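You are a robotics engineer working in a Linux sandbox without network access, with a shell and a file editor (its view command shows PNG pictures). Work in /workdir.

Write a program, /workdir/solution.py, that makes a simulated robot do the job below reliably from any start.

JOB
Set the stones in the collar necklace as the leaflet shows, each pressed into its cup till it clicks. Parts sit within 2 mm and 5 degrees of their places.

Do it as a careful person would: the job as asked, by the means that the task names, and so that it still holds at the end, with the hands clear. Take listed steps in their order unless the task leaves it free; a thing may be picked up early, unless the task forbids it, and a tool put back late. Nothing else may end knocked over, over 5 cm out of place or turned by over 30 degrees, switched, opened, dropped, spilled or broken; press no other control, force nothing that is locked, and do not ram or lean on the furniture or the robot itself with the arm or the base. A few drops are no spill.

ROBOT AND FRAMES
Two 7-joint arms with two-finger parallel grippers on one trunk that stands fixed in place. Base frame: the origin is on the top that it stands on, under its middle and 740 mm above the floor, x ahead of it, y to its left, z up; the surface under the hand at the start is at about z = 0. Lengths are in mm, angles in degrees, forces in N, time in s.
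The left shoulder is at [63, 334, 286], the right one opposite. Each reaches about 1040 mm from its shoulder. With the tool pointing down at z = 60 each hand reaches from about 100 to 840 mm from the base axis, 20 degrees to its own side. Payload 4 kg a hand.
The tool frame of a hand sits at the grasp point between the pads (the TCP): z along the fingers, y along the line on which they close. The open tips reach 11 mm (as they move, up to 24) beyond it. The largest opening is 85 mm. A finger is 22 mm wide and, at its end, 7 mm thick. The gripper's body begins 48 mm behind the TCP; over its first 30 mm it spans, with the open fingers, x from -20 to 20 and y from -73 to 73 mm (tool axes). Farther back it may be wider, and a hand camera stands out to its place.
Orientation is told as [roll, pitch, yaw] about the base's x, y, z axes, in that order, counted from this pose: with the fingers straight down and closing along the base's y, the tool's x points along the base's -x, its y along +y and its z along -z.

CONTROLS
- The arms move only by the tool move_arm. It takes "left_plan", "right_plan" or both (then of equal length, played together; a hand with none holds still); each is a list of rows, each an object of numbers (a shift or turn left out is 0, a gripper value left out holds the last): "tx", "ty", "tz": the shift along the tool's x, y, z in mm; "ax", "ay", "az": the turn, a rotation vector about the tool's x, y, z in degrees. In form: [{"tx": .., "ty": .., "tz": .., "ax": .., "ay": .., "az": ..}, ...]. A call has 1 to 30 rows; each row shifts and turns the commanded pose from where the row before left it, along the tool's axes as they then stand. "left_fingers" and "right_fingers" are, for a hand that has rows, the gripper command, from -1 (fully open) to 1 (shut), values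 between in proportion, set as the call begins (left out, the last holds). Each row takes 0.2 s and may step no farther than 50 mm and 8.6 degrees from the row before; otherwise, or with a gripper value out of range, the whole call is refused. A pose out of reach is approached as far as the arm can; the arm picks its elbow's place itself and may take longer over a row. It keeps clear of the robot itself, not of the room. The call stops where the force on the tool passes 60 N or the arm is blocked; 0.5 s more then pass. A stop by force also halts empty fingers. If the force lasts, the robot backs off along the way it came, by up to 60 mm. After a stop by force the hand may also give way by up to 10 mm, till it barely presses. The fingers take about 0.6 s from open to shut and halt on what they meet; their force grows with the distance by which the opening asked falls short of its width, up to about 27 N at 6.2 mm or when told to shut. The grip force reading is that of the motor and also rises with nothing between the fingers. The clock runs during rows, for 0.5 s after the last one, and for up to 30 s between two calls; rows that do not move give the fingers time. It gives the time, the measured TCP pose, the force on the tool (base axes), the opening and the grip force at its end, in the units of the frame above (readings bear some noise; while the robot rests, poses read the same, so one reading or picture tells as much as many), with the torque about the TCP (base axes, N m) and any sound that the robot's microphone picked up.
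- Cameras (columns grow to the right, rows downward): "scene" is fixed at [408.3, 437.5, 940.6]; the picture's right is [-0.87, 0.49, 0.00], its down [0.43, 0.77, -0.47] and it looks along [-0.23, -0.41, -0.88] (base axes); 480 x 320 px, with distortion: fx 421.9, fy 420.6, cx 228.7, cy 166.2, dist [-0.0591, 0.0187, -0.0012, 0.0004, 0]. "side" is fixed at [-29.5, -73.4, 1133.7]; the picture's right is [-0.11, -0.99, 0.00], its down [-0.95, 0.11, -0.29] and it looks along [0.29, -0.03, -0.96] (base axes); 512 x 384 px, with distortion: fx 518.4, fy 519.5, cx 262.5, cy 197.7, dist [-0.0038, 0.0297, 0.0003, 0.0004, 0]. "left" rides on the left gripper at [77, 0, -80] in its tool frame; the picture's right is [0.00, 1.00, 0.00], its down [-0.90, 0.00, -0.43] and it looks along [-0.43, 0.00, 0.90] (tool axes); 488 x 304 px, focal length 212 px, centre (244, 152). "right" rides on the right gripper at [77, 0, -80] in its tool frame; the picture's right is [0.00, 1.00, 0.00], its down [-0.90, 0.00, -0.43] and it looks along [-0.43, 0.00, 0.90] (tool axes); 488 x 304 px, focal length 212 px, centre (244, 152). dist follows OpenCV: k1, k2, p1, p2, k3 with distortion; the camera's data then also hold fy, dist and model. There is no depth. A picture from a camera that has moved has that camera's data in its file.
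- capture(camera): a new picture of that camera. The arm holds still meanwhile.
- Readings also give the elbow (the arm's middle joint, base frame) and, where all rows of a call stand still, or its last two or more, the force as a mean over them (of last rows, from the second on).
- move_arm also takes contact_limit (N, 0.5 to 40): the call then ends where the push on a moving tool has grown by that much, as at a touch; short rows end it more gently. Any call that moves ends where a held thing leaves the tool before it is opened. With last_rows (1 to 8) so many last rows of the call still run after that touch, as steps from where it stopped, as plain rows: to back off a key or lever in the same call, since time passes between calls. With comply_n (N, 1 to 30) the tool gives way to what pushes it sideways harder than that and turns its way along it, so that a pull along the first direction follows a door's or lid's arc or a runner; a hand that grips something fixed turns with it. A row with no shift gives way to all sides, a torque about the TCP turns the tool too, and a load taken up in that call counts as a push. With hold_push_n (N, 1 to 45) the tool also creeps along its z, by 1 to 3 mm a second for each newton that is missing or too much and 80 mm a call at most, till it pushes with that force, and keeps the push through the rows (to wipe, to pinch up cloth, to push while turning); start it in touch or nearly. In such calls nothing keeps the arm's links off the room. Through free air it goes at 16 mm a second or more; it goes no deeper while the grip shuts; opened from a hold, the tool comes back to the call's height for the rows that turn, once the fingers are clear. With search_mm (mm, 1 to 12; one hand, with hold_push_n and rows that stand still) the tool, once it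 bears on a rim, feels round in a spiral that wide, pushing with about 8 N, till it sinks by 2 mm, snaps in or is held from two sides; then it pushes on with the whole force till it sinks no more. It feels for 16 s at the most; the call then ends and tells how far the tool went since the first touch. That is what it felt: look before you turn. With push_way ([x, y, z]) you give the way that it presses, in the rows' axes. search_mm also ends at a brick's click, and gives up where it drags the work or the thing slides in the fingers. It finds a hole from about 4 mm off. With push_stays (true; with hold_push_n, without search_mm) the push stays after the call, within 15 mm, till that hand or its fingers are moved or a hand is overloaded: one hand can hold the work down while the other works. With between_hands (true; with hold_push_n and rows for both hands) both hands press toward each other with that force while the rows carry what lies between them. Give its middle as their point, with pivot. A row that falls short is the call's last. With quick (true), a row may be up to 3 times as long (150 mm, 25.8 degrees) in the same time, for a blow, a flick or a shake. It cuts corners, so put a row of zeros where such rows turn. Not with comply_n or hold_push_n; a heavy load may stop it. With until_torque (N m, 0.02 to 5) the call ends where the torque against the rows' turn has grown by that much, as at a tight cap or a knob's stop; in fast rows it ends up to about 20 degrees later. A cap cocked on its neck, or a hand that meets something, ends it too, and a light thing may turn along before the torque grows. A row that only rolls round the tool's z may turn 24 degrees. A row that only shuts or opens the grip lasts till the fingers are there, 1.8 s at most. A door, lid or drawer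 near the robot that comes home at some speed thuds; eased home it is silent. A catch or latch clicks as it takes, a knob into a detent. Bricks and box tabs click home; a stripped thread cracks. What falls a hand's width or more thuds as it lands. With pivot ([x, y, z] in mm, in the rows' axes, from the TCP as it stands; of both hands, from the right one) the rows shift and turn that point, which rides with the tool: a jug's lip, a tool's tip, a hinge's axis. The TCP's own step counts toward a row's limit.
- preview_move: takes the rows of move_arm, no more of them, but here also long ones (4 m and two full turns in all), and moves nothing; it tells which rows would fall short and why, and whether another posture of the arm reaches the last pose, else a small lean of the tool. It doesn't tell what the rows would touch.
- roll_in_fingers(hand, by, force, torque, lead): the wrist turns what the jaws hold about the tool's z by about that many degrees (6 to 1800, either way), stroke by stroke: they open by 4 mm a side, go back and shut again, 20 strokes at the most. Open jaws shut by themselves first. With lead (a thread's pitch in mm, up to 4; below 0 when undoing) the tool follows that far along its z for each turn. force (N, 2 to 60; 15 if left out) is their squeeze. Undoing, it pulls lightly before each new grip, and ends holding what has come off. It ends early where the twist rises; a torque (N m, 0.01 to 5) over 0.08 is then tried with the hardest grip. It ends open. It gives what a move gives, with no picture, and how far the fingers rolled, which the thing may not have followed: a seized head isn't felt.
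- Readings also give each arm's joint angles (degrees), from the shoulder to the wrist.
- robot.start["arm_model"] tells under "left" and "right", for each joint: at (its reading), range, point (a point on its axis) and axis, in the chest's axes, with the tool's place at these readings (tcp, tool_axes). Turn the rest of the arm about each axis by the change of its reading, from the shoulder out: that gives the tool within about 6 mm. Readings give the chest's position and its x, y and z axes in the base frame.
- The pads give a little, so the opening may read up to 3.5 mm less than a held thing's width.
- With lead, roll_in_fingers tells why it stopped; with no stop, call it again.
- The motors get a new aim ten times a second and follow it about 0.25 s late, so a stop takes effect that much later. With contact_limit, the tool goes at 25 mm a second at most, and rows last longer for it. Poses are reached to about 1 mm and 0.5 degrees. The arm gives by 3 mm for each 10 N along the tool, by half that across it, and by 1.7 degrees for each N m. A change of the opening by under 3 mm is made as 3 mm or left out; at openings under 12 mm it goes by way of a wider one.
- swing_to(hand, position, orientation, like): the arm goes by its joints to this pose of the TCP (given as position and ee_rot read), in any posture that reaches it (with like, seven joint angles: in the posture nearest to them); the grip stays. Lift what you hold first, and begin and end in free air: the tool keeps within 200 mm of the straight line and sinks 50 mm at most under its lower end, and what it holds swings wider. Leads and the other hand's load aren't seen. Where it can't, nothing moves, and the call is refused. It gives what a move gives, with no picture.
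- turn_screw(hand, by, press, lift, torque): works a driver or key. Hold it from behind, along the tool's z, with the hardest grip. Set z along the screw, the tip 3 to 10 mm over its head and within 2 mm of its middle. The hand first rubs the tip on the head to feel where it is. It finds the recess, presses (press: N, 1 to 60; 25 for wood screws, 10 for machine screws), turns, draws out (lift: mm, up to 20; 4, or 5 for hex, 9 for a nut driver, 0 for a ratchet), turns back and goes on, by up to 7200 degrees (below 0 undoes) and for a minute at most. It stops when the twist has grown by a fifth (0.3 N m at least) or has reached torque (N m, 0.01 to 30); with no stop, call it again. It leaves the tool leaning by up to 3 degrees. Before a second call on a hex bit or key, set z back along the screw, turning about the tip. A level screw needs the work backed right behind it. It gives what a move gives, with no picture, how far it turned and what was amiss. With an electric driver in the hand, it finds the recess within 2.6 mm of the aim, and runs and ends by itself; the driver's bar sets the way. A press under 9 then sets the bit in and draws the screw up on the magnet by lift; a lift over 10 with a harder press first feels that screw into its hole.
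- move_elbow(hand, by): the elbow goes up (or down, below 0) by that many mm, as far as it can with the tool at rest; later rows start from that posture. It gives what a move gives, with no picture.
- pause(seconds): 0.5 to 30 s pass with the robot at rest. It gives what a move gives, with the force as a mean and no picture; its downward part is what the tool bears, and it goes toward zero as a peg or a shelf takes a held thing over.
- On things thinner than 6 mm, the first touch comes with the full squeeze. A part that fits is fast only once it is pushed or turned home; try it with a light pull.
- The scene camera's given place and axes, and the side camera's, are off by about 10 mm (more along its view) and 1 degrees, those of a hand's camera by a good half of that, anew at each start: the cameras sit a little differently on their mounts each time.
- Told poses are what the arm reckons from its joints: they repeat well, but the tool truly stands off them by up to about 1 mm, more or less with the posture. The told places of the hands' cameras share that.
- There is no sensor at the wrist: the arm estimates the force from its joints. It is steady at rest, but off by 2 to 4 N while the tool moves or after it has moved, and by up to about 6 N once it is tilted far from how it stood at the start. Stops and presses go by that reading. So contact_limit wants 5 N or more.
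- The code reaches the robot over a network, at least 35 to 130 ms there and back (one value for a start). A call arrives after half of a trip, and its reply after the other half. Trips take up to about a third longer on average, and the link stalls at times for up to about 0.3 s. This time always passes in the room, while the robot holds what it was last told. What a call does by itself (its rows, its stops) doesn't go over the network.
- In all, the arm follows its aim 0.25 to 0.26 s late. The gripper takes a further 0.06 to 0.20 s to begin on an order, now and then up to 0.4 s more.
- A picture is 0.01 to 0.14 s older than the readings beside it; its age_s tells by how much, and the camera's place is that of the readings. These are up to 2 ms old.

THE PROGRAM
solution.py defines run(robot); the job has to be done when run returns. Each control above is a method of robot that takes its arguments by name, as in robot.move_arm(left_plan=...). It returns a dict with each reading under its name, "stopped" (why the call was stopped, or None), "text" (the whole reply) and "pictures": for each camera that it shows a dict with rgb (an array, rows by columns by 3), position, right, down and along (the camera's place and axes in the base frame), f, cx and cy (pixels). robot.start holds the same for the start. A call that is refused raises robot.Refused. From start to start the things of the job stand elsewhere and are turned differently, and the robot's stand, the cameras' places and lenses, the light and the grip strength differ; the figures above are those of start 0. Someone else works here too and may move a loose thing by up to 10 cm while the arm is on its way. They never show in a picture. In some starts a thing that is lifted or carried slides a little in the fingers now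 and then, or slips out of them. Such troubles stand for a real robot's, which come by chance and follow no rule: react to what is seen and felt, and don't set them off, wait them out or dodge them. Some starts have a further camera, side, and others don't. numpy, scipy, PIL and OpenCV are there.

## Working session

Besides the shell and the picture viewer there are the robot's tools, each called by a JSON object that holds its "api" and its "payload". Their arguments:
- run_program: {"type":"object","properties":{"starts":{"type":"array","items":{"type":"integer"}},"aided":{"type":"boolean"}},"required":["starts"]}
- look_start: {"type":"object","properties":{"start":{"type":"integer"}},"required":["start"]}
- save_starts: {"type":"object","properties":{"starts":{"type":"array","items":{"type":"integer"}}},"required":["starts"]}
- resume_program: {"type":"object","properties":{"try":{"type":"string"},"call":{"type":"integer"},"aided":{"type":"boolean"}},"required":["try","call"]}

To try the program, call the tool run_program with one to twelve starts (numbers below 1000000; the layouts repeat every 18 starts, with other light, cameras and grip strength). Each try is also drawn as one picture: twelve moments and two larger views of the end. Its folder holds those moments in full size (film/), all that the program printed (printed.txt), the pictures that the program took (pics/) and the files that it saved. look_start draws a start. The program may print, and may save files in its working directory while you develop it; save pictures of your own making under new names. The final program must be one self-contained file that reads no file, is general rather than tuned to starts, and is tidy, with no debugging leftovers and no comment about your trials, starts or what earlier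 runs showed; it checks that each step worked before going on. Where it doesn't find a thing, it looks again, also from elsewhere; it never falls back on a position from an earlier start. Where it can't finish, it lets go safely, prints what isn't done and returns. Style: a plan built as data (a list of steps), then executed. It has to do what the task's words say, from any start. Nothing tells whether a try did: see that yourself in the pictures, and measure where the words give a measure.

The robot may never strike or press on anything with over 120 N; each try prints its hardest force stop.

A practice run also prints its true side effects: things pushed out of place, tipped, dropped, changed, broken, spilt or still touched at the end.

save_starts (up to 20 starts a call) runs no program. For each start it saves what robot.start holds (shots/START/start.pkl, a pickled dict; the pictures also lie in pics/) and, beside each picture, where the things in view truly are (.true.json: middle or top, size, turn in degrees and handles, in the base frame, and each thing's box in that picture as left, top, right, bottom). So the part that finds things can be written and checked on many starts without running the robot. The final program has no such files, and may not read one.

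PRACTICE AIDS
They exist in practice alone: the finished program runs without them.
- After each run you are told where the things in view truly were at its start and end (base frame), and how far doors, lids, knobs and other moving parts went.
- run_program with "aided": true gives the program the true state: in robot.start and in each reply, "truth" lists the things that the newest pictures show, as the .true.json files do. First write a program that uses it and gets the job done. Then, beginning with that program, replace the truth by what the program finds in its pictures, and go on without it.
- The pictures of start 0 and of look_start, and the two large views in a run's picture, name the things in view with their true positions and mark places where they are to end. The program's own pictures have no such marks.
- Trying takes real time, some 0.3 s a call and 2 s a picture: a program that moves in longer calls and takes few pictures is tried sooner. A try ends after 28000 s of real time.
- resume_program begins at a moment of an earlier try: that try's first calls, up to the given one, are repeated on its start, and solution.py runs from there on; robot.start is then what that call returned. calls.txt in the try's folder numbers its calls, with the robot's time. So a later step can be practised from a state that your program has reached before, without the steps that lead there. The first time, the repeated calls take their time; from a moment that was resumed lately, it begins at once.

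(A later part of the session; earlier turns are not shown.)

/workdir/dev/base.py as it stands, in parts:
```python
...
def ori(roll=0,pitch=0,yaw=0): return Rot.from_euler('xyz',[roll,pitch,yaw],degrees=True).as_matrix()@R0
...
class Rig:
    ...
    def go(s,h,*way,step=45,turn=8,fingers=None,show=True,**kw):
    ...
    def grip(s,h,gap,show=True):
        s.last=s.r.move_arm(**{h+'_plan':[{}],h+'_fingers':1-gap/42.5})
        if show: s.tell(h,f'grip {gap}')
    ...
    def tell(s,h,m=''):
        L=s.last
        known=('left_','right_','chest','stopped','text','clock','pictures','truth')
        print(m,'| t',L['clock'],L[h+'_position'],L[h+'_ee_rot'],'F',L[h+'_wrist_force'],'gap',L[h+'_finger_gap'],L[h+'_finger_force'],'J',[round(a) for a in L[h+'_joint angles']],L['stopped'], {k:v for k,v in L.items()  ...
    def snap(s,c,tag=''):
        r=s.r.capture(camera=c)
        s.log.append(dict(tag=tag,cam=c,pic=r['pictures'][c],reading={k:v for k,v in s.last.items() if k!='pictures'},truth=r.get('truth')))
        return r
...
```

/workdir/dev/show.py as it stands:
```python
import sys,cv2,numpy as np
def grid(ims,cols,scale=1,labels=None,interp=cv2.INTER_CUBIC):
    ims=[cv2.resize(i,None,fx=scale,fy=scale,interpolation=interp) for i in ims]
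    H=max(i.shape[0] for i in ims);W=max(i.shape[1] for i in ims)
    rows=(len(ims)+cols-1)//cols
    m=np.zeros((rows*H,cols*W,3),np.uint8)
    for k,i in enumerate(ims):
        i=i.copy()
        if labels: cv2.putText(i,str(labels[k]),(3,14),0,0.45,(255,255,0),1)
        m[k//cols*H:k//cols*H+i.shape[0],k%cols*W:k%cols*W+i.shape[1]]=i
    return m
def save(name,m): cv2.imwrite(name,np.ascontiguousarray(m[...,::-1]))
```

View /workdir/dev/a.png

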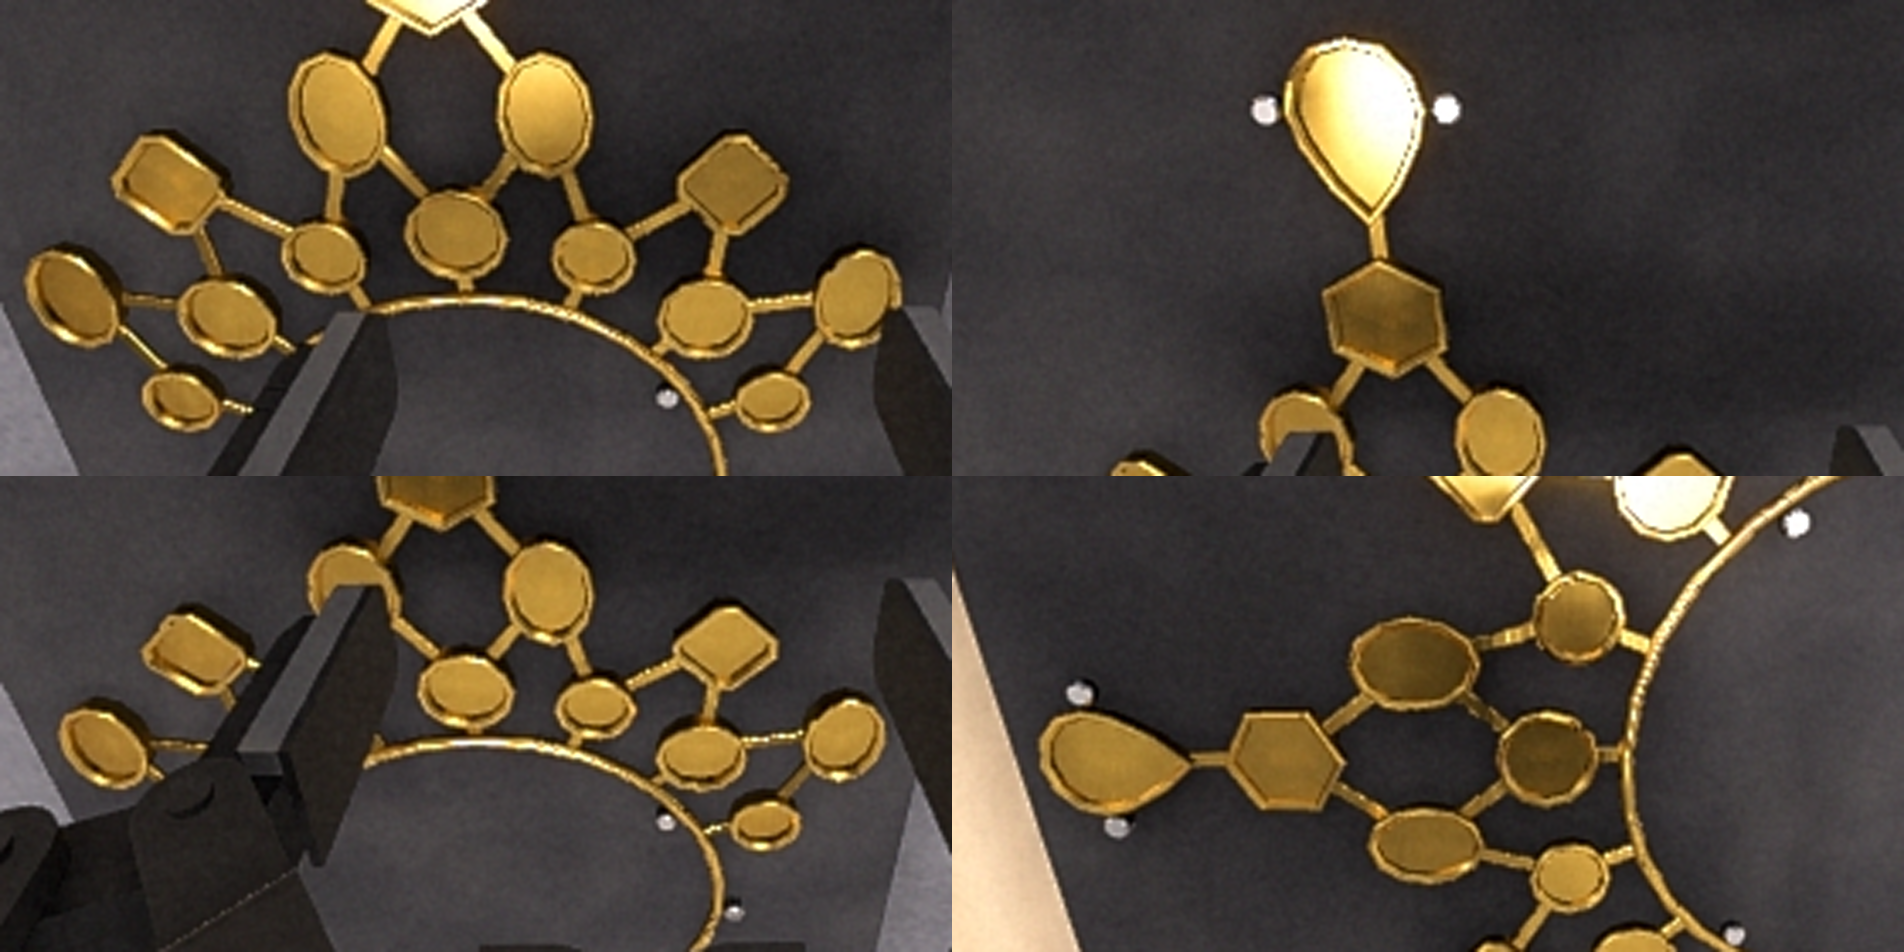

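```bash
cd /workdir; cat > dev/neck1.py <<'E'
import sys; sys.path.insert(0,'dev')
from show import *; from base import *
from scipy.optimize import least_squares
from scipy.ndimage import map_coordinates, gaussian_filter
np.set_printoptions(precision=2,suppress=True,linewidth=170)
def pol(r,a): return r*np.cos(np.radians(a)),r*np.sin(np.radians(a))
CUPS=[('pearl',*pol(73.5,a)) for a in (-66,-22,22,66)]+[('round',*pol(73.5,a)) for a in (-44,0,44)]+[('oval',*pol(101,a)) for a in (-55,-11,11,55)]+[('square',*pol(101,a)) for a in (-33,33)]+[('hex',126,0),('tear',161,0)]
def ell(a,b,n=36): t=np.arange(n)*2*np.pi/n; return np.c_[a*np.cos(t),b*np.sin(t)]
sq=np.array([[11.5,-2],[11.5,2],[2,11.5],[-2,11.5],[-11.5,2],[-11.5,-2],[-2,-11.5],[2,-11.5]])
tear=np.array([[15.5,0],[14,6],[9,10.5],[3,11.3],[-3,9.5],[-10,5],[-16,0],[-10,-5],[-3,-9.5],[3,-11.3],[9,-10.5],[14,-6]])
SH=dict(pearl=ell(8.6,8.6),round=ell(10.5,10.5),oval=ell(12.6,9.1),square=sq,hex=ell(12.2,12.2,6),tear=tear)
def samp(P,n=48):
    Q=np.roll(P,-1,0);l=np.linalg.norm(Q-P,axis=1);s=np.r_[0,np.cumsum(l)];t=(np.arange(n)+.5)*s[-1]/n
    i=np.searchsorted(s,t)-1;d=(Q-P)[i]/l[i,None]
    return P[i]+d*(t-s[i])[:,None],np.c_[d[:,1],-d[:,0]]
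class Cam:
    def __init__(s,p,R,f=211.9,c=(244,152)): s.p=p;s.R=R;s.f=f;s.c=np.array(c)-.5
    def proj(s,P): q=(P-s.p)@s.R; return q[...,:2]/q[...,2:]*s.f+s.c
    def hit(s,uv,z):
        d=np.concatenate([(uv-s.c)/s.f,np.ones(uv.shape[:-1]+(1,))],-1)@s.R.T
        return s.p+d*((z-s.p[2])/d[...,2:])
def cam_of(p,x=np.zeros(6)):
    R=Rot.from_matrix(np.array([p['right'],p['down'],p['along']]).T).as_matrix()
    return Cam(p['position']+R@x[:3],R@Rot.from_rotvec(x[3:6],degrees=True).as_matrix())
def world(n,uv):
    a=np.radians(n[3]);c,s=np.cos(a),np.sin(a);uv=np.asarray(uv,float)
    return np.stack([n[0]+c*uv[...,0]-s*uv[...,1],n[1]+s*uv[...,0]+c*uv[...,1],n[2]+0*uv[...,0]],-1)
def cup_fit(F,cam,n,k,u,v):
    P,N=samp(SH[k]);d=np.zeros(3)
    for reach in (3,1.5,1.0):
        t=np.arange(-reach-.4,reach+.41,.1)
        q=cam.proj(world(n,(P+[u,v]+d[:2]+N*d[2])[:,None]+N[:,None]*t[:,None]))
        if q[...,0].min()<0 or q[...,1].min()<0 or q[...,0].max()>487 or q[...,1].max()>303: return None
        pr=map_coordinates(F,[q[...,1],q[...,0]],order=1)
        g=pr[:,:-8]-pr[:,8:];j=g.argmax(1);e=t[4:-4][j];s=g.max(1)
        ok=(s>8)&(j>0)&(j<g.shape[1]-1)
        if ok.mean()<.6: return None
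        A=np.c_[N,np.ones(len(N))];w=ok*1.
        for it in range(8):
            x=np.linalg.lstsq(A*w[:,None],e*w,rcond=None)[0];r=e-A@x;w=ok/np.sqrt(1+(r/.25)**2)
        d+=x
    if (ok&(abs(r)<.5)).mean()<.65: return None
    return d
def feat(rgb):
    f=rgb.astype('f4'); return gaussian_filter(f[...,0]*.7+f[...,1]*.3,.5)
def obs(L,x,n):
    O=[]
    for i,l in enumerate(L):
        cam=cam_of(l['pic'],x);F=feat(l['pic']['rgb'])
        for j,(k,u,v) in enumerate(CUPS):
            d=cup_fit(F,cam,n,k,u,v)
            if d is not None: O.append((i,j,*cam.proj(world(n,[u+d[0],v+d[1]])),d[2]))
    return np.array(O)
if __name__=='__main__':
    L=pickle.load(open('runs/005_start0/log.pkl','rb'))[:16]+pickle.load(open('runs/004_start0/log.pkl','rb'))[11:15]
    x=np.zeros(6);n=np.array([349.5,-118.5,25.5,180.])
    C0=np.array([c[1:] for c in CUPS])
    for rnd in range(2):
        O=obs(L,x,n);I=O[:,0].astype(int);J=O[:,1].astype(int);print(len(O))
        def res(z,rel=False):
            x=z[:6];n=z[6:10];C=C0+z[10:40].reshape(-1,2);E=z[40:].reshape(-1,6);r=[]
            for i,l in enumerate(L):
                c=cam_of(l['pic'],x);c.p=c.p+E[i,:3];c.R=Rot.from_rotvec(E[i,3:],degrees=True).as_matrix()@c.R
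                r.append((c.proj(world(n,C[J[I==i]]))-O[I==i,2:4]).ravel()/.15)
            if rel: return np.concatenate(r)*.15
            return np.concatenate(r+[z[10:40]/1.,(E/[.4,.4,.4,.05,.05,.05]).ravel()])
        s=least_squares(res,np.r_[x,n,np.zeros(30+6*len(L))],loss='soft_l1');z=s.x;x=z[:6];n=z[6:10]
        print(x,n,'rms',np.median(abs(res(z,1))))
    C=C0+z[10:40].reshape(-1,2)
    for j,c in enumerate(C): print(CUPS[j][0],c,np.hypot(*c).round(2),np.degrees(np.arctan2(c[1],c[0])).round(2),np.median(O[J==j,4]).round(2))
    E=z[40:].reshape(-1,6)
    for l,e in zip(L,E): 
        p=l['pic'];r=l['reading'];Rt=ori(*r['left_ee_rot'])
        print(e,'cam-tcp',p['position']-(np.array(r['left_position'])+Rt@[77.1,0,-80.25]),r['left_ee_rot'])
    acc=0;W=0
    U,V=np.meshgrid(np.arange(10,185,.125),np.arange(-100,100,.125),indexing='ij')
    S=[]
    for i,l in enumerate(L):
        c=cam_of(l['pic'],x);c.p=c.p+E[i,:3];c.R=Rot.from_rotvec(E[i,3:],degrees=True).as_matrix()@c.R
        q=c.proj(world(n,np.stack([U,V],-1))).astype('f4')
        S.append(cv2.remap(l['pic']['rgb'],q[...,0],q[...,1],cv2.INTER_CUBIC))
    m=np.median(np.array(S),0).astype('u1');save('dev/a.png',m)
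    pickle.dump((x,n,C,E,m),open('dev/neck1.pkl','wb'))
E
time python3 dev/neck1.py
```

```text
225
[-0.93 -1.44 -4.1  -0.36 -0.21  0.34] [ 349.86 -117.91   27.17  180.05] rms 0.06087449130173894
271
[-1.   -1.16 -6.68 -0.34 -0.2   0.31] [ 349.99 -117.82   26.55  180.08] rms 0.05870033936411545
pearl [ 28.4  -69.68] 75.25 -67.83 -0.05
pearl [ 68.05 -28.57] 73.81 -22.77 -0.0
pearl [68.05 28.54] 73.79 22.75 -0.01
pearl [28.45 69.51] 75.1 67.74 -0.06
round [ 52.19 -52.97] 74.37 -45.43 -0.24
round [73.57  0.  ] 73.57 0.0 -0.23
round [52.23 52.88] 74.32 45.35 -0.27
oval [ 57.39 -85.67] 103.12 -56.18 -0.13
oval [ 99.96 -19.94] 101.93 -11.28 -0.14
oval [99.96 19.97] 101.93 11.3 -0.13
oval [57.38 85.57] 103.03 56.16 -0.15
square [ 85.08 -56.97] 102.4 -33.8 -0.47
square [85.12 56.9 ] 102.39 33.76 -0.5
hex [128.33  -0.  ] 128.33 -0.0 0.1
tear [163.39   0.02] 163.39 0.01 -0.05
[ 0.14  0.26 -0.54  0.01 -0.01 -0.02] cam-tcp [-0.23 -0.47  0.12] [-0.3, 25.1, -0.4]
[-0.29 -0.05  0.12 -0.    0.01  0.01] cam-tcp [ 0.1  -0.07  0.15] [-0.1, 0.0, 0.2]
[-0.08  0.23  0.14 -0.   -0.01 -0.02] cam-tcp [-0.07 -0.48 -0.29] [0.2, 24.8, -0.1]
[ 0.21  0.13 -0.34 -0.   -0.02  0.01] cam-tcp [-0.4  -0.42  0.06] [0.1, 25.2, -39.9]
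[-0.27  0.08 -0.15  0.03  0.02 -0.04] cam-tcp [ 0.29 -0.23 -0.41] [0.2, 25.0, 45.1]
[-0.03  0.15 -0.35  0.02  0.    0.  ] cam-tcp [ 0.3  -0.32  0.42] [-0.4, 25.1, 90.1]
[ 0.07 -0.12  0.05 -0.01 -0.02 -0.05] cam-tcp [-0.38 -0.38  0.28] [0.3, 0.2, 89.6]
[-0.14  0.05  0.33  0.01 -0.01  0.01] cam-tcp [ 0.08 -0.44  0.19] [-0.1, 25.0, 90.1]
[-0.25  0.09 -0.12 -0.    0.01 -0.04] cam-tcp [ 0.17 -0.73 -0.28] [0.1, 25.1, 135.3]
[-0.03 -0.1  -0.31 -0.    0.02  0.03] cam-tcp [ 0.06 -0.42  0.15] [-0.3, 24.9, 179.9]
[ 0.03 -0.01  0.02 -0.03 -0.05 -0.02] cam-tcp [-0.06  0.01  0.02] [-0.1, 0.1, 179.8]
[-0.1  -0.05  0.37 -0.    0.    0.03] cam-tcp [-0.44 -0.51  0.05] [0.4, 24.9, -179.6]
[ 0.3  -0.03 -0.31  0.02 -0.01 -0.01] cam-tcp [-0.42 -0.34 -0.01] [-0.1, 25.0, -135.2]
[ 0.07  0.34 -0.05 -0.01 -0.    0.02] cam-tcp [ 0.04 -0.39 -0.14] [0.3, 25.2, -89.8]
[-0.04  0.41  0.31  0.03 -0.    0.04] cam-tcp [ 0.46 -0.36  0.09] [0.0, -0.4, -90.1]
[-0.01  0.29  0.26  0.01 -0.01  0.  ] cam-tcp [ 0.2  -0.18 -0.08] [0.1, 25.1, -89.9]
[-0.22 -0.54 -1.06 -0.02  0.01  0.01] cam-tcp [ 0.06 -0.37  0.15] [0.6, 15.2, 0.2]
[ 0.04 -0.54  0.12 -0.02 -0.01  0.  ] cam-tcp [-0.03 -0.58  0.22] [-0.2, 14.9, 0.0]
[ 0.17 -0.64  0.37 -0.02  0.01  0.  ] cam-tcp [-0.24 -0.28  0.12] [-0.3, 0.1, 0.4]
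[ 0.71 -0.69  0.53 -0.03 -0.01  0.  ] cam-tcp [ 0.08 -0.13  0.12] [0.1, -0.2, -0.2]
real	0m22.371s
user	0m26.946s
sys	0m1.285s
```

View /workdir/dev/a.png

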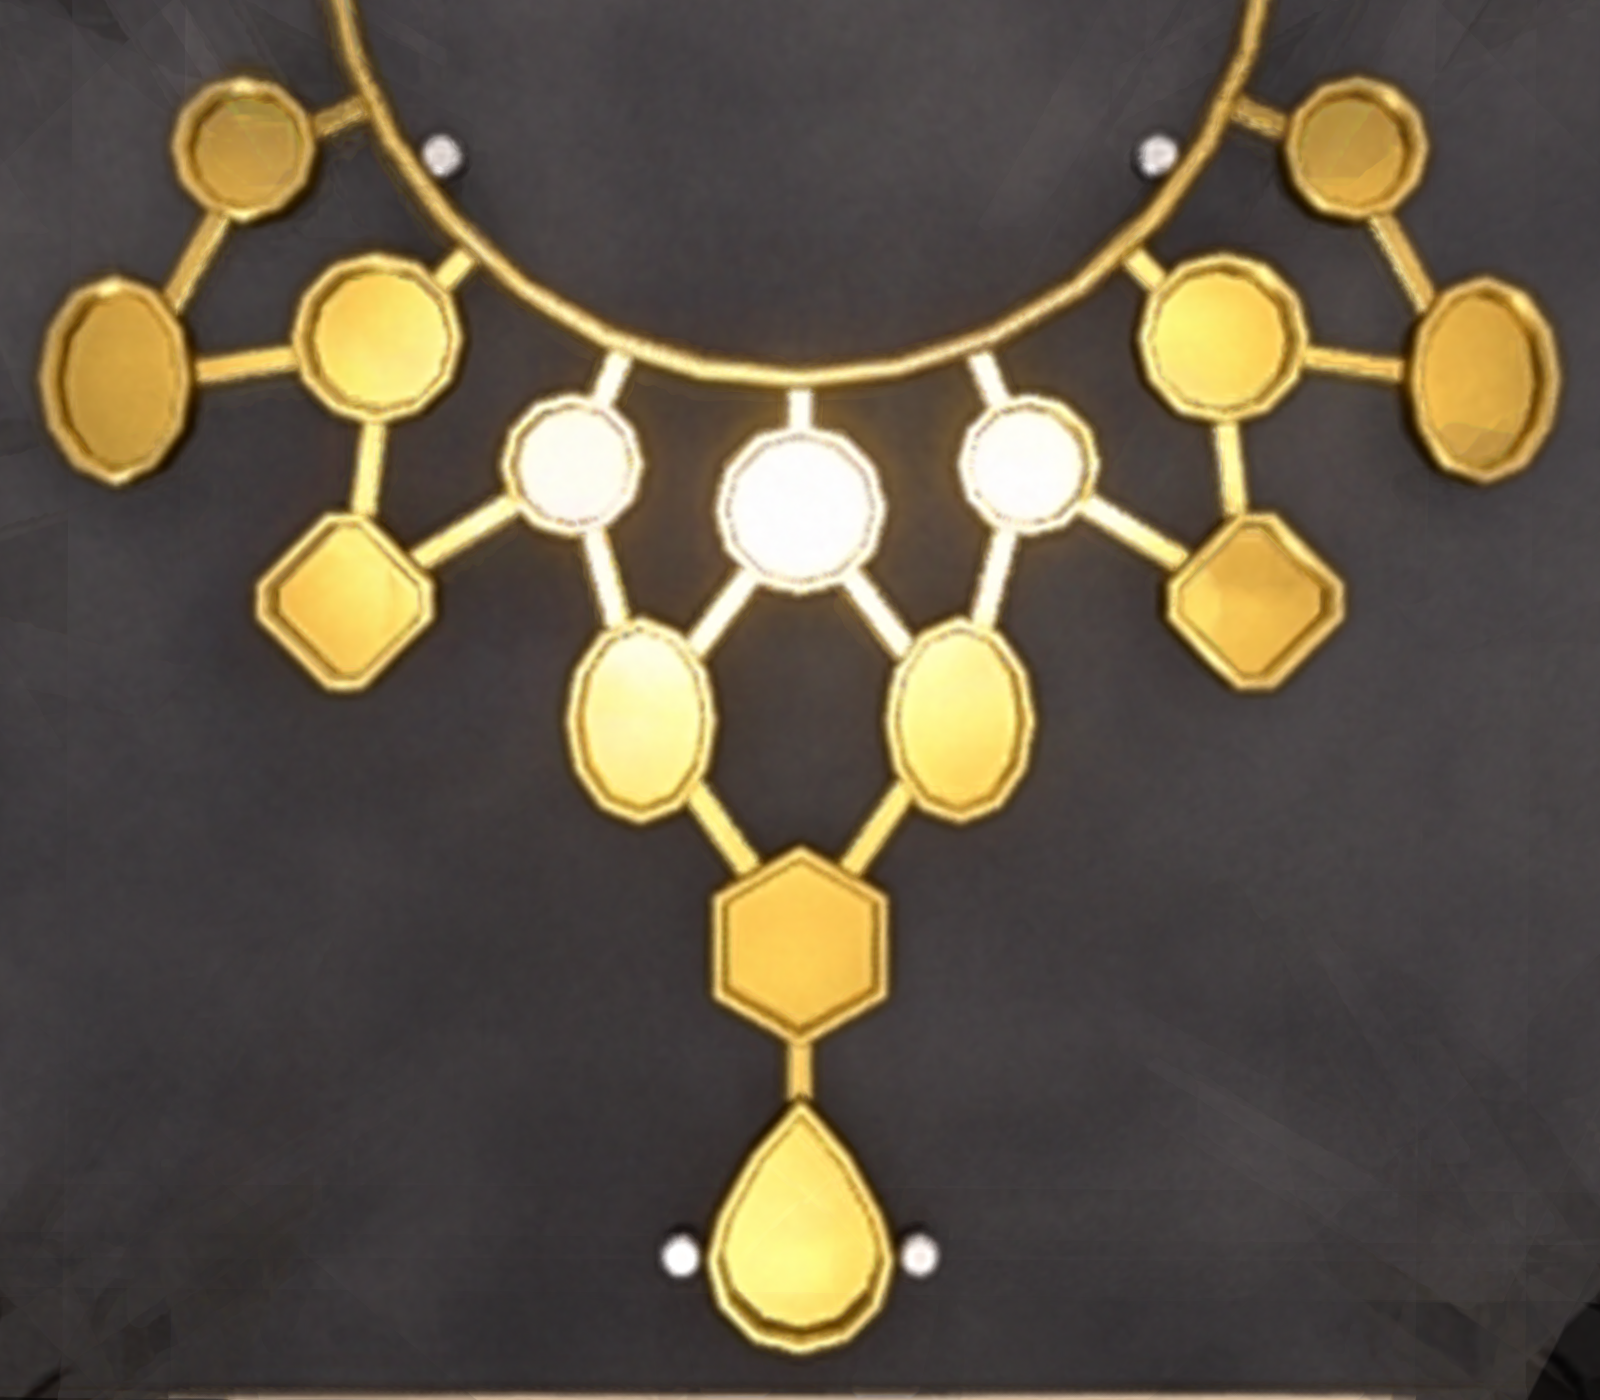

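```bash
cd /workdir; python3 - <<'E'
s=open('dev/neck1.py').read()
s=s.replace("[z[10:40]/1.,","[z[10:40]/30.,[(z[10:40].reshape(-1,2)[:,0]*0+z[10:40].reshape(-1,2)[:,0])[5]-1.5],[z[21]/.01,z[39]/.01],").replace("for rnd in range(2):","for rnd in range(3):")
s=s.replace("        O=obs(L,x,n);","        if rnd: CUPS[:]=[(c[0],*p) for c,p in zip(CUPS,C0+z[10:40].reshape(-1,2))]\n        O=obs(L,x,n);")
open('dev/neck1.py','w').write(s)
E
python3 dev/neck1.py | head -22
```

```text
225
[-0.9  -0.97 -9.99 -0.36 -0.2   0.33] [ 351.51 -117.98   26.89  180.06] rms 0.05828139368351515
274
[ -0.92  -0.88 -10.68  -0.34  -0.2    0.32] [ 351.55 -117.93   27.    180.08] rms 0.05867344696952159
273
[ -0.92  -0.86 -10.68  -0.34  -0.2    0.33] [ 351.55 -117.93   27.    180.08] rms 0.05761321966834032
pearl [ 28.75 -71.25] 76.83 -68.02 0.31
pearl [ 69.33 -29.22] 75.23 -22.85 0.4
pearl [69.34 29.18] 75.23 22.83 0.35
pearl [28.85 71.09] 76.72 67.91 0.33
round [ 53.1  -54.17] 75.85 -45.57 0.18
round [74.97  0.  ] 74.97 0.0 0.22
round [53.16 54.07] 75.83 45.49 0.19
oval [ 58.42 -87.62] 105.31 -56.31 0.34
oval [101.97 -20.41] 103.99 -11.32 0.31
oval [101.98  20.41] 104.0 11.32 0.31
oval [58.44 87.51] 105.23 56.26 0.3
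square [ 86.74 -58.26] 104.49 -33.89 -0.02
square [86.8  58.17] 104.49 33.83 -0.08
hex [130.98  -0.02] 130.98 -0.01 0.55
tear [166.99   0.  ] 166.99 0.0 0.46
[ 0.14  0.08 -0.26  0.   -0.01 -0.02] cam-tcp [-0.23 -0.47  0.12] [-0.3, 25.1, -0.4]
```

```bash
cd /workdir; cat > dev/t2.py <<'E'
import sys; sys.path.insert(0,'dev')
from neck1 import *
x,n,C,E,m=pickle.load(open('dev/neck1.pkl','rb'))
L=pickle.load(open('runs/005_start0/log.pkl','rb'))[:16]+pickle.load(open('runs/004_start0/log.pkl','rb'))[11:15]
U,V=np.meshgrid(np.arange(-19,19,.08),np.arange(-16,16,.08),indexing='ij')
ims=[]
for k in SH:
    S=[]
    for j,c in enumerate(CUPS):
        if c[0]!=k: continue
        for i,l in enumerate(L):
            cam=cam_of(l['pic'],x);cam.p=cam.p+E[i,:3];cam.R=Rot.from_rotvec(E[i,3:],degrees=True).as_matrix()@cam.R
            if cup_fit(feat(l['pic']['rgb']),cam,n,k,*C[j]) is None: continue
            q=cam.proj(world(n,np.stack([U,V],-1)+C[j])).astype('f4')
            im=cv2.remap(l['pic']['rgb'],q[...,0],q[...,1],cv2.INTER_CUBIC).astype('f4')
            mid=im[200:270,170:230].mean((0,1))
            if mid[2]>130: continue
            im=im/mid[0]*200
            S+=[im,im[:,::-1]]
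    im=np.clip(np.median(np.array(S),0),0,255).astype('u1');print(k,len(S))
    F=gaussian_filter(im[...,0].astype('f4'),1)
    a=np.radians(np.arange(0,181,2));t=np.arange(6,18.5,.02)
    pr=map_coordinates(F,[(np.cos(a)[:,None]*t+19)/.08,(np.sin(a)[:,None]*t+15.96)/.08],order=1,mode='nearest')
    r=t[10:-10][(pr[:,:-20]-pr[:,20:]).argmax(1)]
    P=np.c_[r*np.cos(a),r*np.sin(a)]
    ap=cv2.approxPolyDP(P.astype('f4'),.09,False)[:,0];print(ap.round(2).tolist())
    im=im.copy()
    for g in range(-15,16,5):
        for g2 in range(-15,16,5): cv2.circle(im,(int((g+16)/.08),int((g2+19)/.08)),1,(0,255,255),-1)
    ims.append(im)
save('dev/a.png',grid(ims,3,1.2))
E
python3 dev/t2.py
```

```text
pearl 80
[[9.199999809265137, 0.0], [8.949999809265137, 0.9399999976158142], [9.029999732971191, 1.2699999809265137], [8.880000114440918, 1.5700000524520874], [9.039999961853027, 1.9199999570846558], [8.949999809265137, 2.2300000190734863], [8.319999694824219, 2.390000104904175], [8.15999984741211, 2.9700000286102295], [8.829999923706055, 3.569999933242798], [8.550000190734863, 3.809999942779541], [8.5, 4.150000095367432], [7.860000133514404, 4.539999961853027], [5.039999961853027, 7.480000019073486], [4.510000228881836, 7.809999942779541], [3.3299999237060547, 8.25], [0.0, 9.119999885559082], [-4.550000190734863, 7.880000114440918], [-5.980000019073486, 6.639999866485596], [-6.760000228881836, 5.670000076293945], [-7.699999809265137, 4.809999942779541], [-8.109999656677246, 3.950000047683716], [-8.949999809265137, 0.3100000023841858], [-8.880000114440918, 0.0]]
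round 56
[[18.239999771118164, 0.0], [17.90999984741211, 0.6299999952316284], [10.789999961853027, 0.75], [10.380000114440918, 2.5899999141693115], [10.010000228881836, 3.25], [9.6899995803833, 5.150000095367432], [9.020000457763672, 6.079999923706055], [5.5, 9.529999732971191], [1.149999976158142, 10.9399995803833], [0.75, 10.710000038146973], [-0.3799999952316284, 10.869999885559082], [-2.2200000286102295, 10.470000267028809], [-2.549999952316284, 10.25], [-5.539999961853027, 9.600000381469727], [-6.039999961853027, 8.949999809265137], [-6.409999847412109, 8.819999694824219], [-8.369999885559082, 6.539999961853027], [-9.020000457763672, 6.079999923706055], [-9.59000015258789, 5.099999904632568], [-9.829999923706055, 3.9700000286102295], [-10.15999984741211, 3.299999952316284], [-10.229999542236328, 2.1700000762939453], [-10.789999961853027, 0.75], [-10.789999961853027, 0.3799999952316284], [-11.039999961853027, 0.0]]
oval 100
[[13.039999961853027, 0.0], [13.109999656677246, 0.46000000834465027], [12.8100004196167, 0.8999999761581421], [12.390000343322754, 2.180000066757202], [11.770000457763672, 3.369999885559082], [11.760000228881836, 3.819999933242798], [11.109999656677246, 4.949999809265137], [8.930000305175781, 6.489999771118164], [8.699999809265137, 6.800000190734863], [7.610000133514404, 7.349999904632568], [6.480000019073486, 8.289999961853027], [5.019999980926514, 8.6899995803833], [0.0, 9.520000457763672], [-5.800000190734863, 8.609999656677246], [-7.460000038146973, 7.730000019073486], [-8.270000457763672, 6.940000057220459], [-8.699999809265137, 6.800000190734863], [-8.949999809265137, 6.5], [-11.180000305175781, 4.980000019073486], [-11.5, 4.650000095367432], [-12.029999732971191, 3.450000047683716], [-12.869999885559082, 0.8999999761581421], [-12.880000114440918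, 0.0]]
square 58
[[11.279999732971191, 0.0], [11.050000190734863, 1.9500000476837158], [10.399999618530273, 2.9800000190734863], [6.929999828338623, 6.699999809265137], [5.679999828338623, 7.820000171661377], [5.269999980926514, 8.430000305175781], [4.119999885559082, 9.260000228881836], [3.0199999809265137, 10.539999961853027], [1.9800000190734863, 11.210000038146973], [-1.590000033378601, 11.289999961853027], [-2.380000114440918, 11.1899995803833], [-2.740000009536743, 11.0], [-3.3499999046325684, 10.3100004196167], [-3.569999933242798, 9.8100004196167], [-8.920000076293945, 4.739999771118164], [-10.479999542236328, 3.0], [-10.880000114440918, 2.309999942779541], [-11.359999656677246, 2.0], [-11.510000228881836, 1.6200000047683716], [-11.199999809265137, 1.1799999475479126], [-11.359999656677246, 0.0]]
hex 34
[[9.920000076293945, 0.0], [9.760000228881836, 0.6800000071525574], [11.949999809265137, 1.2599999904632568], [10.050000190734863, 4.900000095367432], [7.300000190734863, 9.350000381469727], [6.960000038146973, 10.3100004196167], [6.300000190734863, 10.90999984741211], [0.7799999713897705, 11.1899995803833], [0.0, 10.880000114440918], [-0.38999998569488525, 11.1899995803833], [-0.7699999809265137, 11.029999732971191], [-3.6500000953674316, 11.220000267028809], [-5.909999847412109, 11.109999656677246], [-6.679999828338623, 10.6899995803833], [-8.069999694824219, 8.359999656677246], [-8.850000381469727, 5.96999979019165], [-9.8100004196167, 4.789999961853027], [-10.34000015258789, 4.599999904632568], [-10.600000381469727, 3.859999895095825], [-11.760000228881836, 2.069999933242798], [-12.09000015258789, 1.2699999809265137], [-12.710000038146973, 0.4399999976158142], [-12.720000267028809, 0.0]]
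tear 8
[[16.0, 0.0], [15.760000228881836, 1.100000023841858], [15.829999923706055, 1.659999966621399], [15.510000228881836, 2.180000066757202], [15.520000457763672, 2.740000009536743], [15.100000381469727, 3.759999990463257], [14.770000457763672, 5.380000114440918], [14.229999542236328, 6.340000152587891], [13.720000267028809, 6.690000057220459], [13.420000076293945, 7.139999866485596], [11.489999771118164, 8.979999542236328], [11.25, 9.4399995803833], [10.460000038146973, 10.100000381469727], [9.09000015258789, 10.829999923706055], [6.5, 11.260000228881836], [5.670000076293945, 11.630000114440918], [5.159999847412109, 11.579999923706055], [3.8399999141693115, 11.829999923706055], [3.369999885559082, 11.770000457763672], [2.8499999046325684, 11.449999809265137], [1.590000033378601, 11.289999961853027], [-1.1200000047683716, 10.640000343322754], [-4.090000152587891, 9.1899995803833], [-4.96999979019165, 8.609999656677246], [-5.639999866485596, 8.359999656677246], [-6.159999847412109, 7.880000114440918], [-7.239999771118164, 7.5], [-10.149999618530273, 5.860000133514404], [-10.3100004196167, 5.480000019073486], [-10.819999694824219, 5.28000020980835], [-11.270000457763672, 4.559999942779541], [-11.859999656677246, 4.320000171661377], [-12.550000190734863, 3.5999999046325684], [-13.600000381469727, 2.890000104904175], [-14.399999618530273, 2.0199999809265137], [-15.199999809265137, 1.600000023841858], [-15.680000305175781, 0.0]]
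```

View /workdir/dev/a.png

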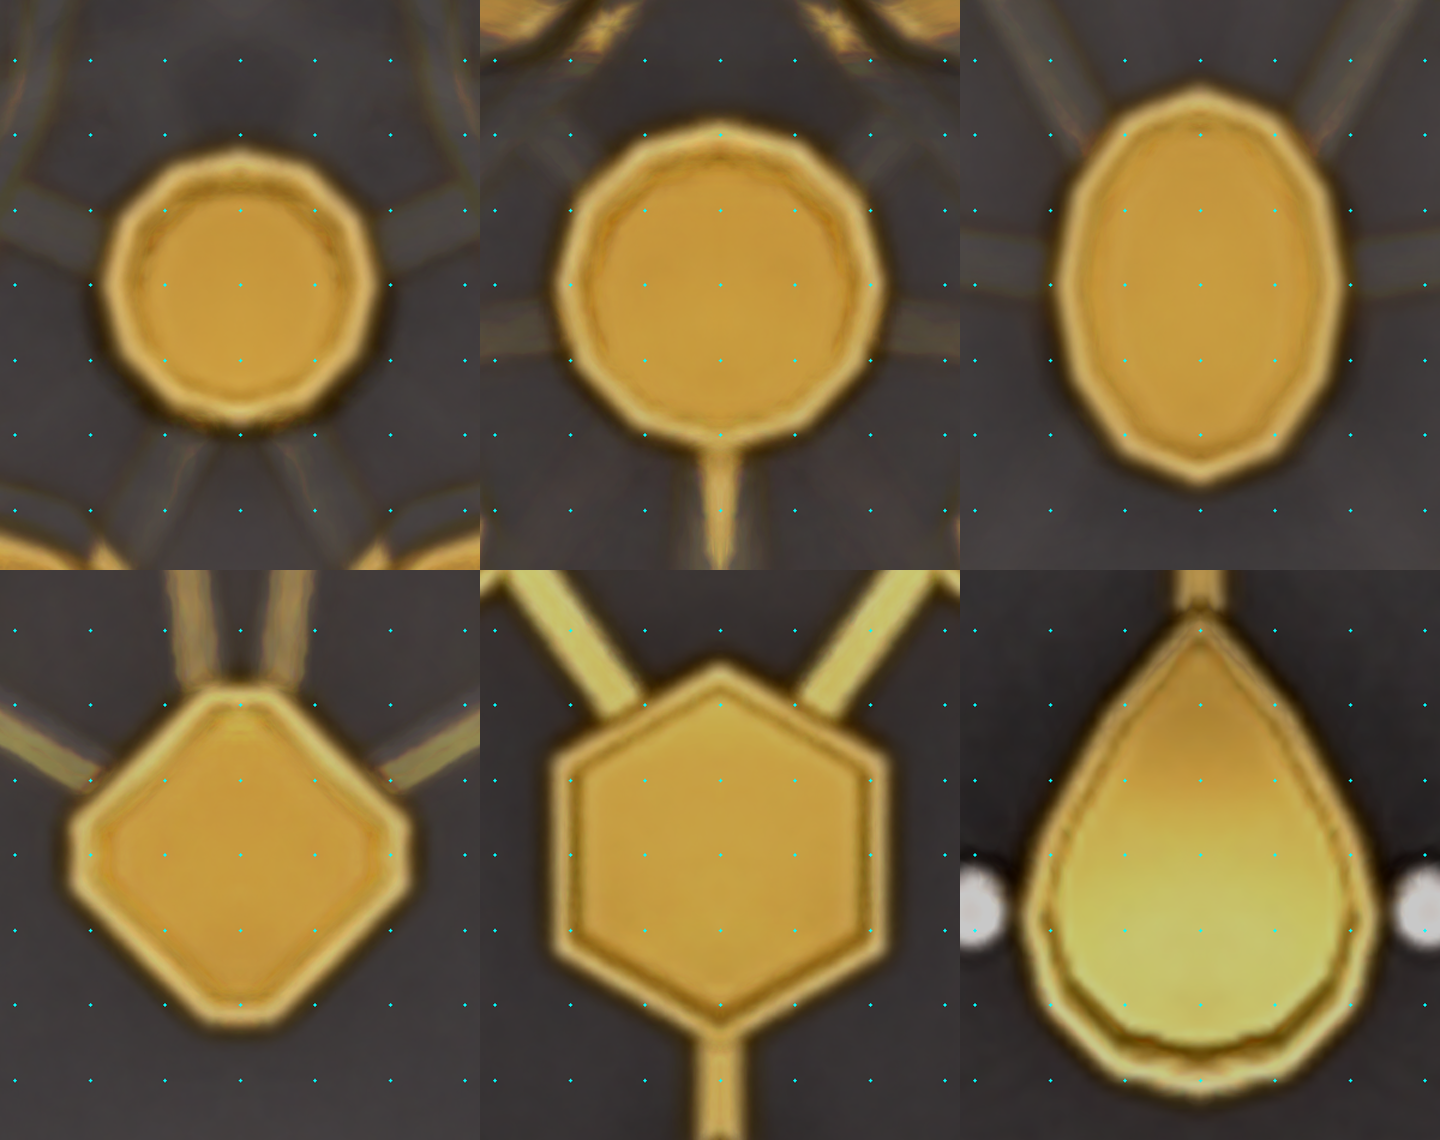

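```bash
cd /workdir; cat > dev/e4.py <<'E'
def run(robot):
  g=Rig(robot)
  try:
    h='left'
    def find(n,y): return min([t for t in g.last['truth'] if t['name'].startswith(n)],key=lambda t:abs(t['centre'][1]-y))
    def touch(p,R,z0,z1,name):
        g.go(h,([*p,z0+30],R),([*p,z0],R),show=False)
        g.go(h,([*p,z1],R),step=1,contact_limit=5,show=False); g.tell(h,name)
        g.go(h,([*p,z0+30],R),show=False)
    def cup(u,v): return [351.55-u+.0014*v,-117.93-v-.0014*u]
    g.go(h,([380,0,200],ori(0,0,90)),fingers=1,show=False)
    touch([380,80],ori(0,0,90),40,28,'mat')
    for t in (30,45): 
        touch([380,80],ori(0,-t,0)@Rot.from_euler('z',0,degrees=True).as_matrix() if 0 else ori(0,t,45),48,20,f'mat tilt {t}')
    g.go(h,([380,0,120],ori(0,0,90)),show=False)
    touch(cup(0,0),ori(0,0,90),52,38,'pad')
    touch(cup(102,20.4),ori(0,0,90),58,42,'rim')
    touch(cup(171,22),ori(0,0,90),60,42,'pin')
    touch(cup(0,62),ori(0,0,90),60,42,'ring')
    for n,y,uv in (('pearl',86,(69.33,-29.2)),('hex',145,(131,0))):
        t=find(n,y); c=np.array(t['centre'])
        yaw=(t['yaw']+90+15-30)%30+30 if n=='pearl' else (t['yaw']+90-30)%60+30
        R=ori(0,0,yaw)
        g.go(h,([c[0],c[1],100],R),fingers=0.3,show=False)
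        for tip in (11,10,9,8,7,5,3.5):
            c=np.array(find(n,c[1])['centre'])
            g.grip(h,30,False); g.go(h,([c[0],c[1],10+24.3+tip],R),step=20,show=False); g.grip(h,0,False); g.tell(h,f'{n} tip {tip}'); print(find(n,c[1]))
        p=cup(*uv); R2=ori(0,0,45 if n=='pearl' else 60)
        g.go(h,([c[0],c[1],85],R),([*p,85],R2),show=False); g.snap(h,'hover')
        g.go(h,([*p,58],R2),step=10); g.snap(h,'low')
        for z in np.arange(56.5,42,-1.2):
            g.go(h,([*p,z],R2),show=False); g.cmd[h]=(np.array([*p,z]),R2); g.tell(h,f'z {z:.1f}'); print('   ',find(n,p[1]))
            if 'heard' in g.last: break
        g.snap(h,'pressed')
        g.grip(h,26); g.go(h,([*p,85],R2)); g.snap(h,'after'); print(find(n,p[1]))
  finally:
    g.save()
E
cat dev/base.py dev/e4.py > solution.py
```

```text
(no output)
```

{"api": "run_program", "payload": {"starts": [0], "aided": true}}

```text
start 0: the program ran to its end; ended at 121 s after 108 calls; force stops 0; side effects: none; picture: runs/007_start0/film.png
truly, at the start (base frame, mm): pearl stone middle [94.0, 49.0, 6.0], turned -49.0 degrees; round stone middle [107.0, -223.0, 6.0], turned 11.0 degrees; pearl stone middle [262.0, 86.0, 16.0], turned 54.0 degrees; round stone middle [218.0, -336.0, 16.0], turned 81.0 degrees; pearl stone middle [259.0, 272.0, 6.0], turned 171.0 degrees; round stone middle [183.0, -429.0, 16.0], turned -31.0 degrees; pearl stone middle [114.0, 2.0, 6.0], turned 76.0 degrees; oval stone middle [199.0, 210.0, 16.0], turned 41.0 degrees; square stone middle [244.0, 162.0, 16.0], turned -60.0 degrees; oval stone middle [237.0, -377.0, 16.0], turned -124.0 degrees; oval stone middle [237.0, -429.0, 16.0], turned -131.0 degrees; square stone middle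 [255.0, 34.0, 16.0], turned -123.0 degrees; oval stone middle [183.0, -377.0, 16.0], turned -145.0 degrees; hexagon stone middle [284.0, 145.0, 16.0], turned -83.0 degrees; teardrop stone middle [238.0, -273.0, 16.0], turned -88.0 degrees; necklace leaflet middle [575.0, -53.0, 133.0], turned -93.0 degrees
truly, at the end (base frame, mm): pearl stone middle [94.0, 49.0, 6.0], turned -49.0 degrees; round stone middle [107.0, -223.0, 6.0], turned 11.0 degrees; pearl stone middle [283.0, -89.0, 31.0], turned 60.0 degrees; round stone middle [218.0, -336.0, 16.0], turned 81.0 degrees; pearl stone middle [259.0, 272.0, 6.0], turned 171.0 degrees; round stone middle [183.0, -429.0, 16.0], turned -31.0 degrees; pearl stone middle [114.0, 2.0, 6.0], turned 76.0 degrees; oval stone middle [199.0, 210.0, 16.0], turned 41.0 degrees; square stone middle [244.0, 162.0, 16.0], turned -60.0 degrees; oval stone middle [237.0, -377.0, 16.0], turned -124.0 degrees; oval stone middle [237.0, -429.0, 16.0], turned -131.0 degrees; square stone middle [255.0, 34.0, 16.0], turned -123.0 degrees; oval stone middle [183.0, -377.0, 16.0], turned -145.0 degrees; hexagon stone middle [221.0, -118.0, 30.0], turned -90.0 degrees; teardrop stone middle [238.0, -273.0, 16.0], turned -88.0 degrees; collar necklace middle [294.0, -118.0, 25.0], turned -90.0 degrees
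 F [-1.7, 1.9, 11.2] gap 17.9 26.6 J [76, 41, 10, 100, -10, 40, 58] None {}
z 48.1 | t 116.0 [220.5, -118.6, 53.4] [0.1, 0.0, 60.1] F [-1.7, 1.9, 11.2] gap 17.9 26.6 J [76, 41, 10, 100, -10, 40, 58] None {}
    {'name': 'hexagon stone', 'centre': [221.0, -119.0, 31.0], 'size': [18.0, 21.0, 12.0], 'yaw': -90.0, 'tilt': 0, 'foot_top_z': [25.0, 37.0]}
go [ 220.6 -118.1   46.9] | t 116.8 [220.5, -118.6, 53.4] [0.1, 0.0, 60.1] F [-1.8, 2.7, 13.1] gap 17.9 27.0 J [76, 41, 10, 100, -10, 40, 58] None {}
z 46.9 | t 116.8 [220.5, -118.6, 53.4] [0.1, 0.0, 60.1] F [-1.8, 2.7, 13.1] gap 17.9 27.0 J [76, 41, 10, 100, -10, 40, 58] None {}
    {'name': 'hexagon stone', 'centre': [221.0, -119.0, 31.0], 'size': [18.0, 21.0, 12.0], 'yaw': -90.0, 'tilt': 0, 'foot_top_z': [25.0, 37.0]}
go [ 220.6 -118.1   45.7] | t 117.5 [220.6, -118.6, 53.3] [0.1, 0.1, 60.1] F [-2.3, 3.0, 15.0] gap 17.9 26.8 J [76, 41, 10, 100, -10, 40, 58] None {}
z 45.7 | t 117.5 [220.6, -118.6, 53.3] [0.1, 0.1, 60.1] F [-2.3, 3.0, 15.0] gap 17.9 26.8 J [76, 41, 10, 100, -10, 40, 58] None {}
    {'name': 'hexagon stone', 'centre': [221.0, -119.0, 31.0], 'size': [18.0, 21.0, 12.0], 'yaw': -90.0, 'tilt': 0, 'foot_top_z': [25.0, 37.0]}
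go [ 220.6 -118.1   44.5] | t 118.3 [220.4, -118.7, 53.2] [0.1, 0.1, 60.1] F [-2.5, 4.2, 18.5] gap 17.9 27.0 J [76, 41, 10, 100, -10, 40, 58] None {}
z 44.5 | t 118.3 [220.4, -118.7, 53.2] [0.1, 0.1, 60.1] F [-2.5, 4.2, 18.5] gap 17.9 27.0 J [76, 41, 10, 100, -10, 40, 58] None {}
    {'name': 'hexagon stone', 'centre': [221.0, -119.0, 31.0], 'size': [18.0, 21.0, 12.0], 'yaw': -90.0, 'tilt': 1, 'foot_top_z': [25.0, 37.0]}
go [ 220.6 -118.1   43.3] | t 119.0 [220.6, -118.3, 51.3] [0.1, 0.0, 60.1] F [-1.9, 4.5, 16.4] gap 17.9 26.8 J [76, 41, 10, 100, -10, 40, 58] None {'heard': 'snap'}
z 43.3 | t 119.0 [220.6, -118.3, 51.3] [0.1, 0.0, 60.1] F [-1.9, 4.5, 16.4] gap 17.9 26.8 J [76, 41, 10, 100, -10, 40, 58] None {'heard': 'snap'}
    {'name': 'hexagon stone', 'centre': [221.0, -118.0, 30.0], 'size': [18.0, 21.0, 12.0], 'yaw': -90.0, 'tilt': 0, 'foot_top_z': [24.0, 36.0]}
grip 26 | t 120.5 [220.5, -118.3, 51.2] [0.1, -0.1, 60.1] F [-0.4, -1.5, -0.4] gap 26.0 0.1 J [76, 41, 9, 100, -10, 40, 58] None {}
go [ 220.6 -118.1   85. ] | t 121.2 [220.5, -118.5, 85.4] [0.0, 0.0, 60.1] F [-0.8, -0.8, 0.0] gap 26.0 0.1 J [76, 38, 10, 98, -8, 45, 57] None {}
{'name': 'hexagon stone', 'centre': [221.0, -118.0, 30.0], 'size': [18.0, 21.0, 12.0], 'yaw': -90.0, 'tilt': 0, 'foot_top_z': [24.0, 36.0]}
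```

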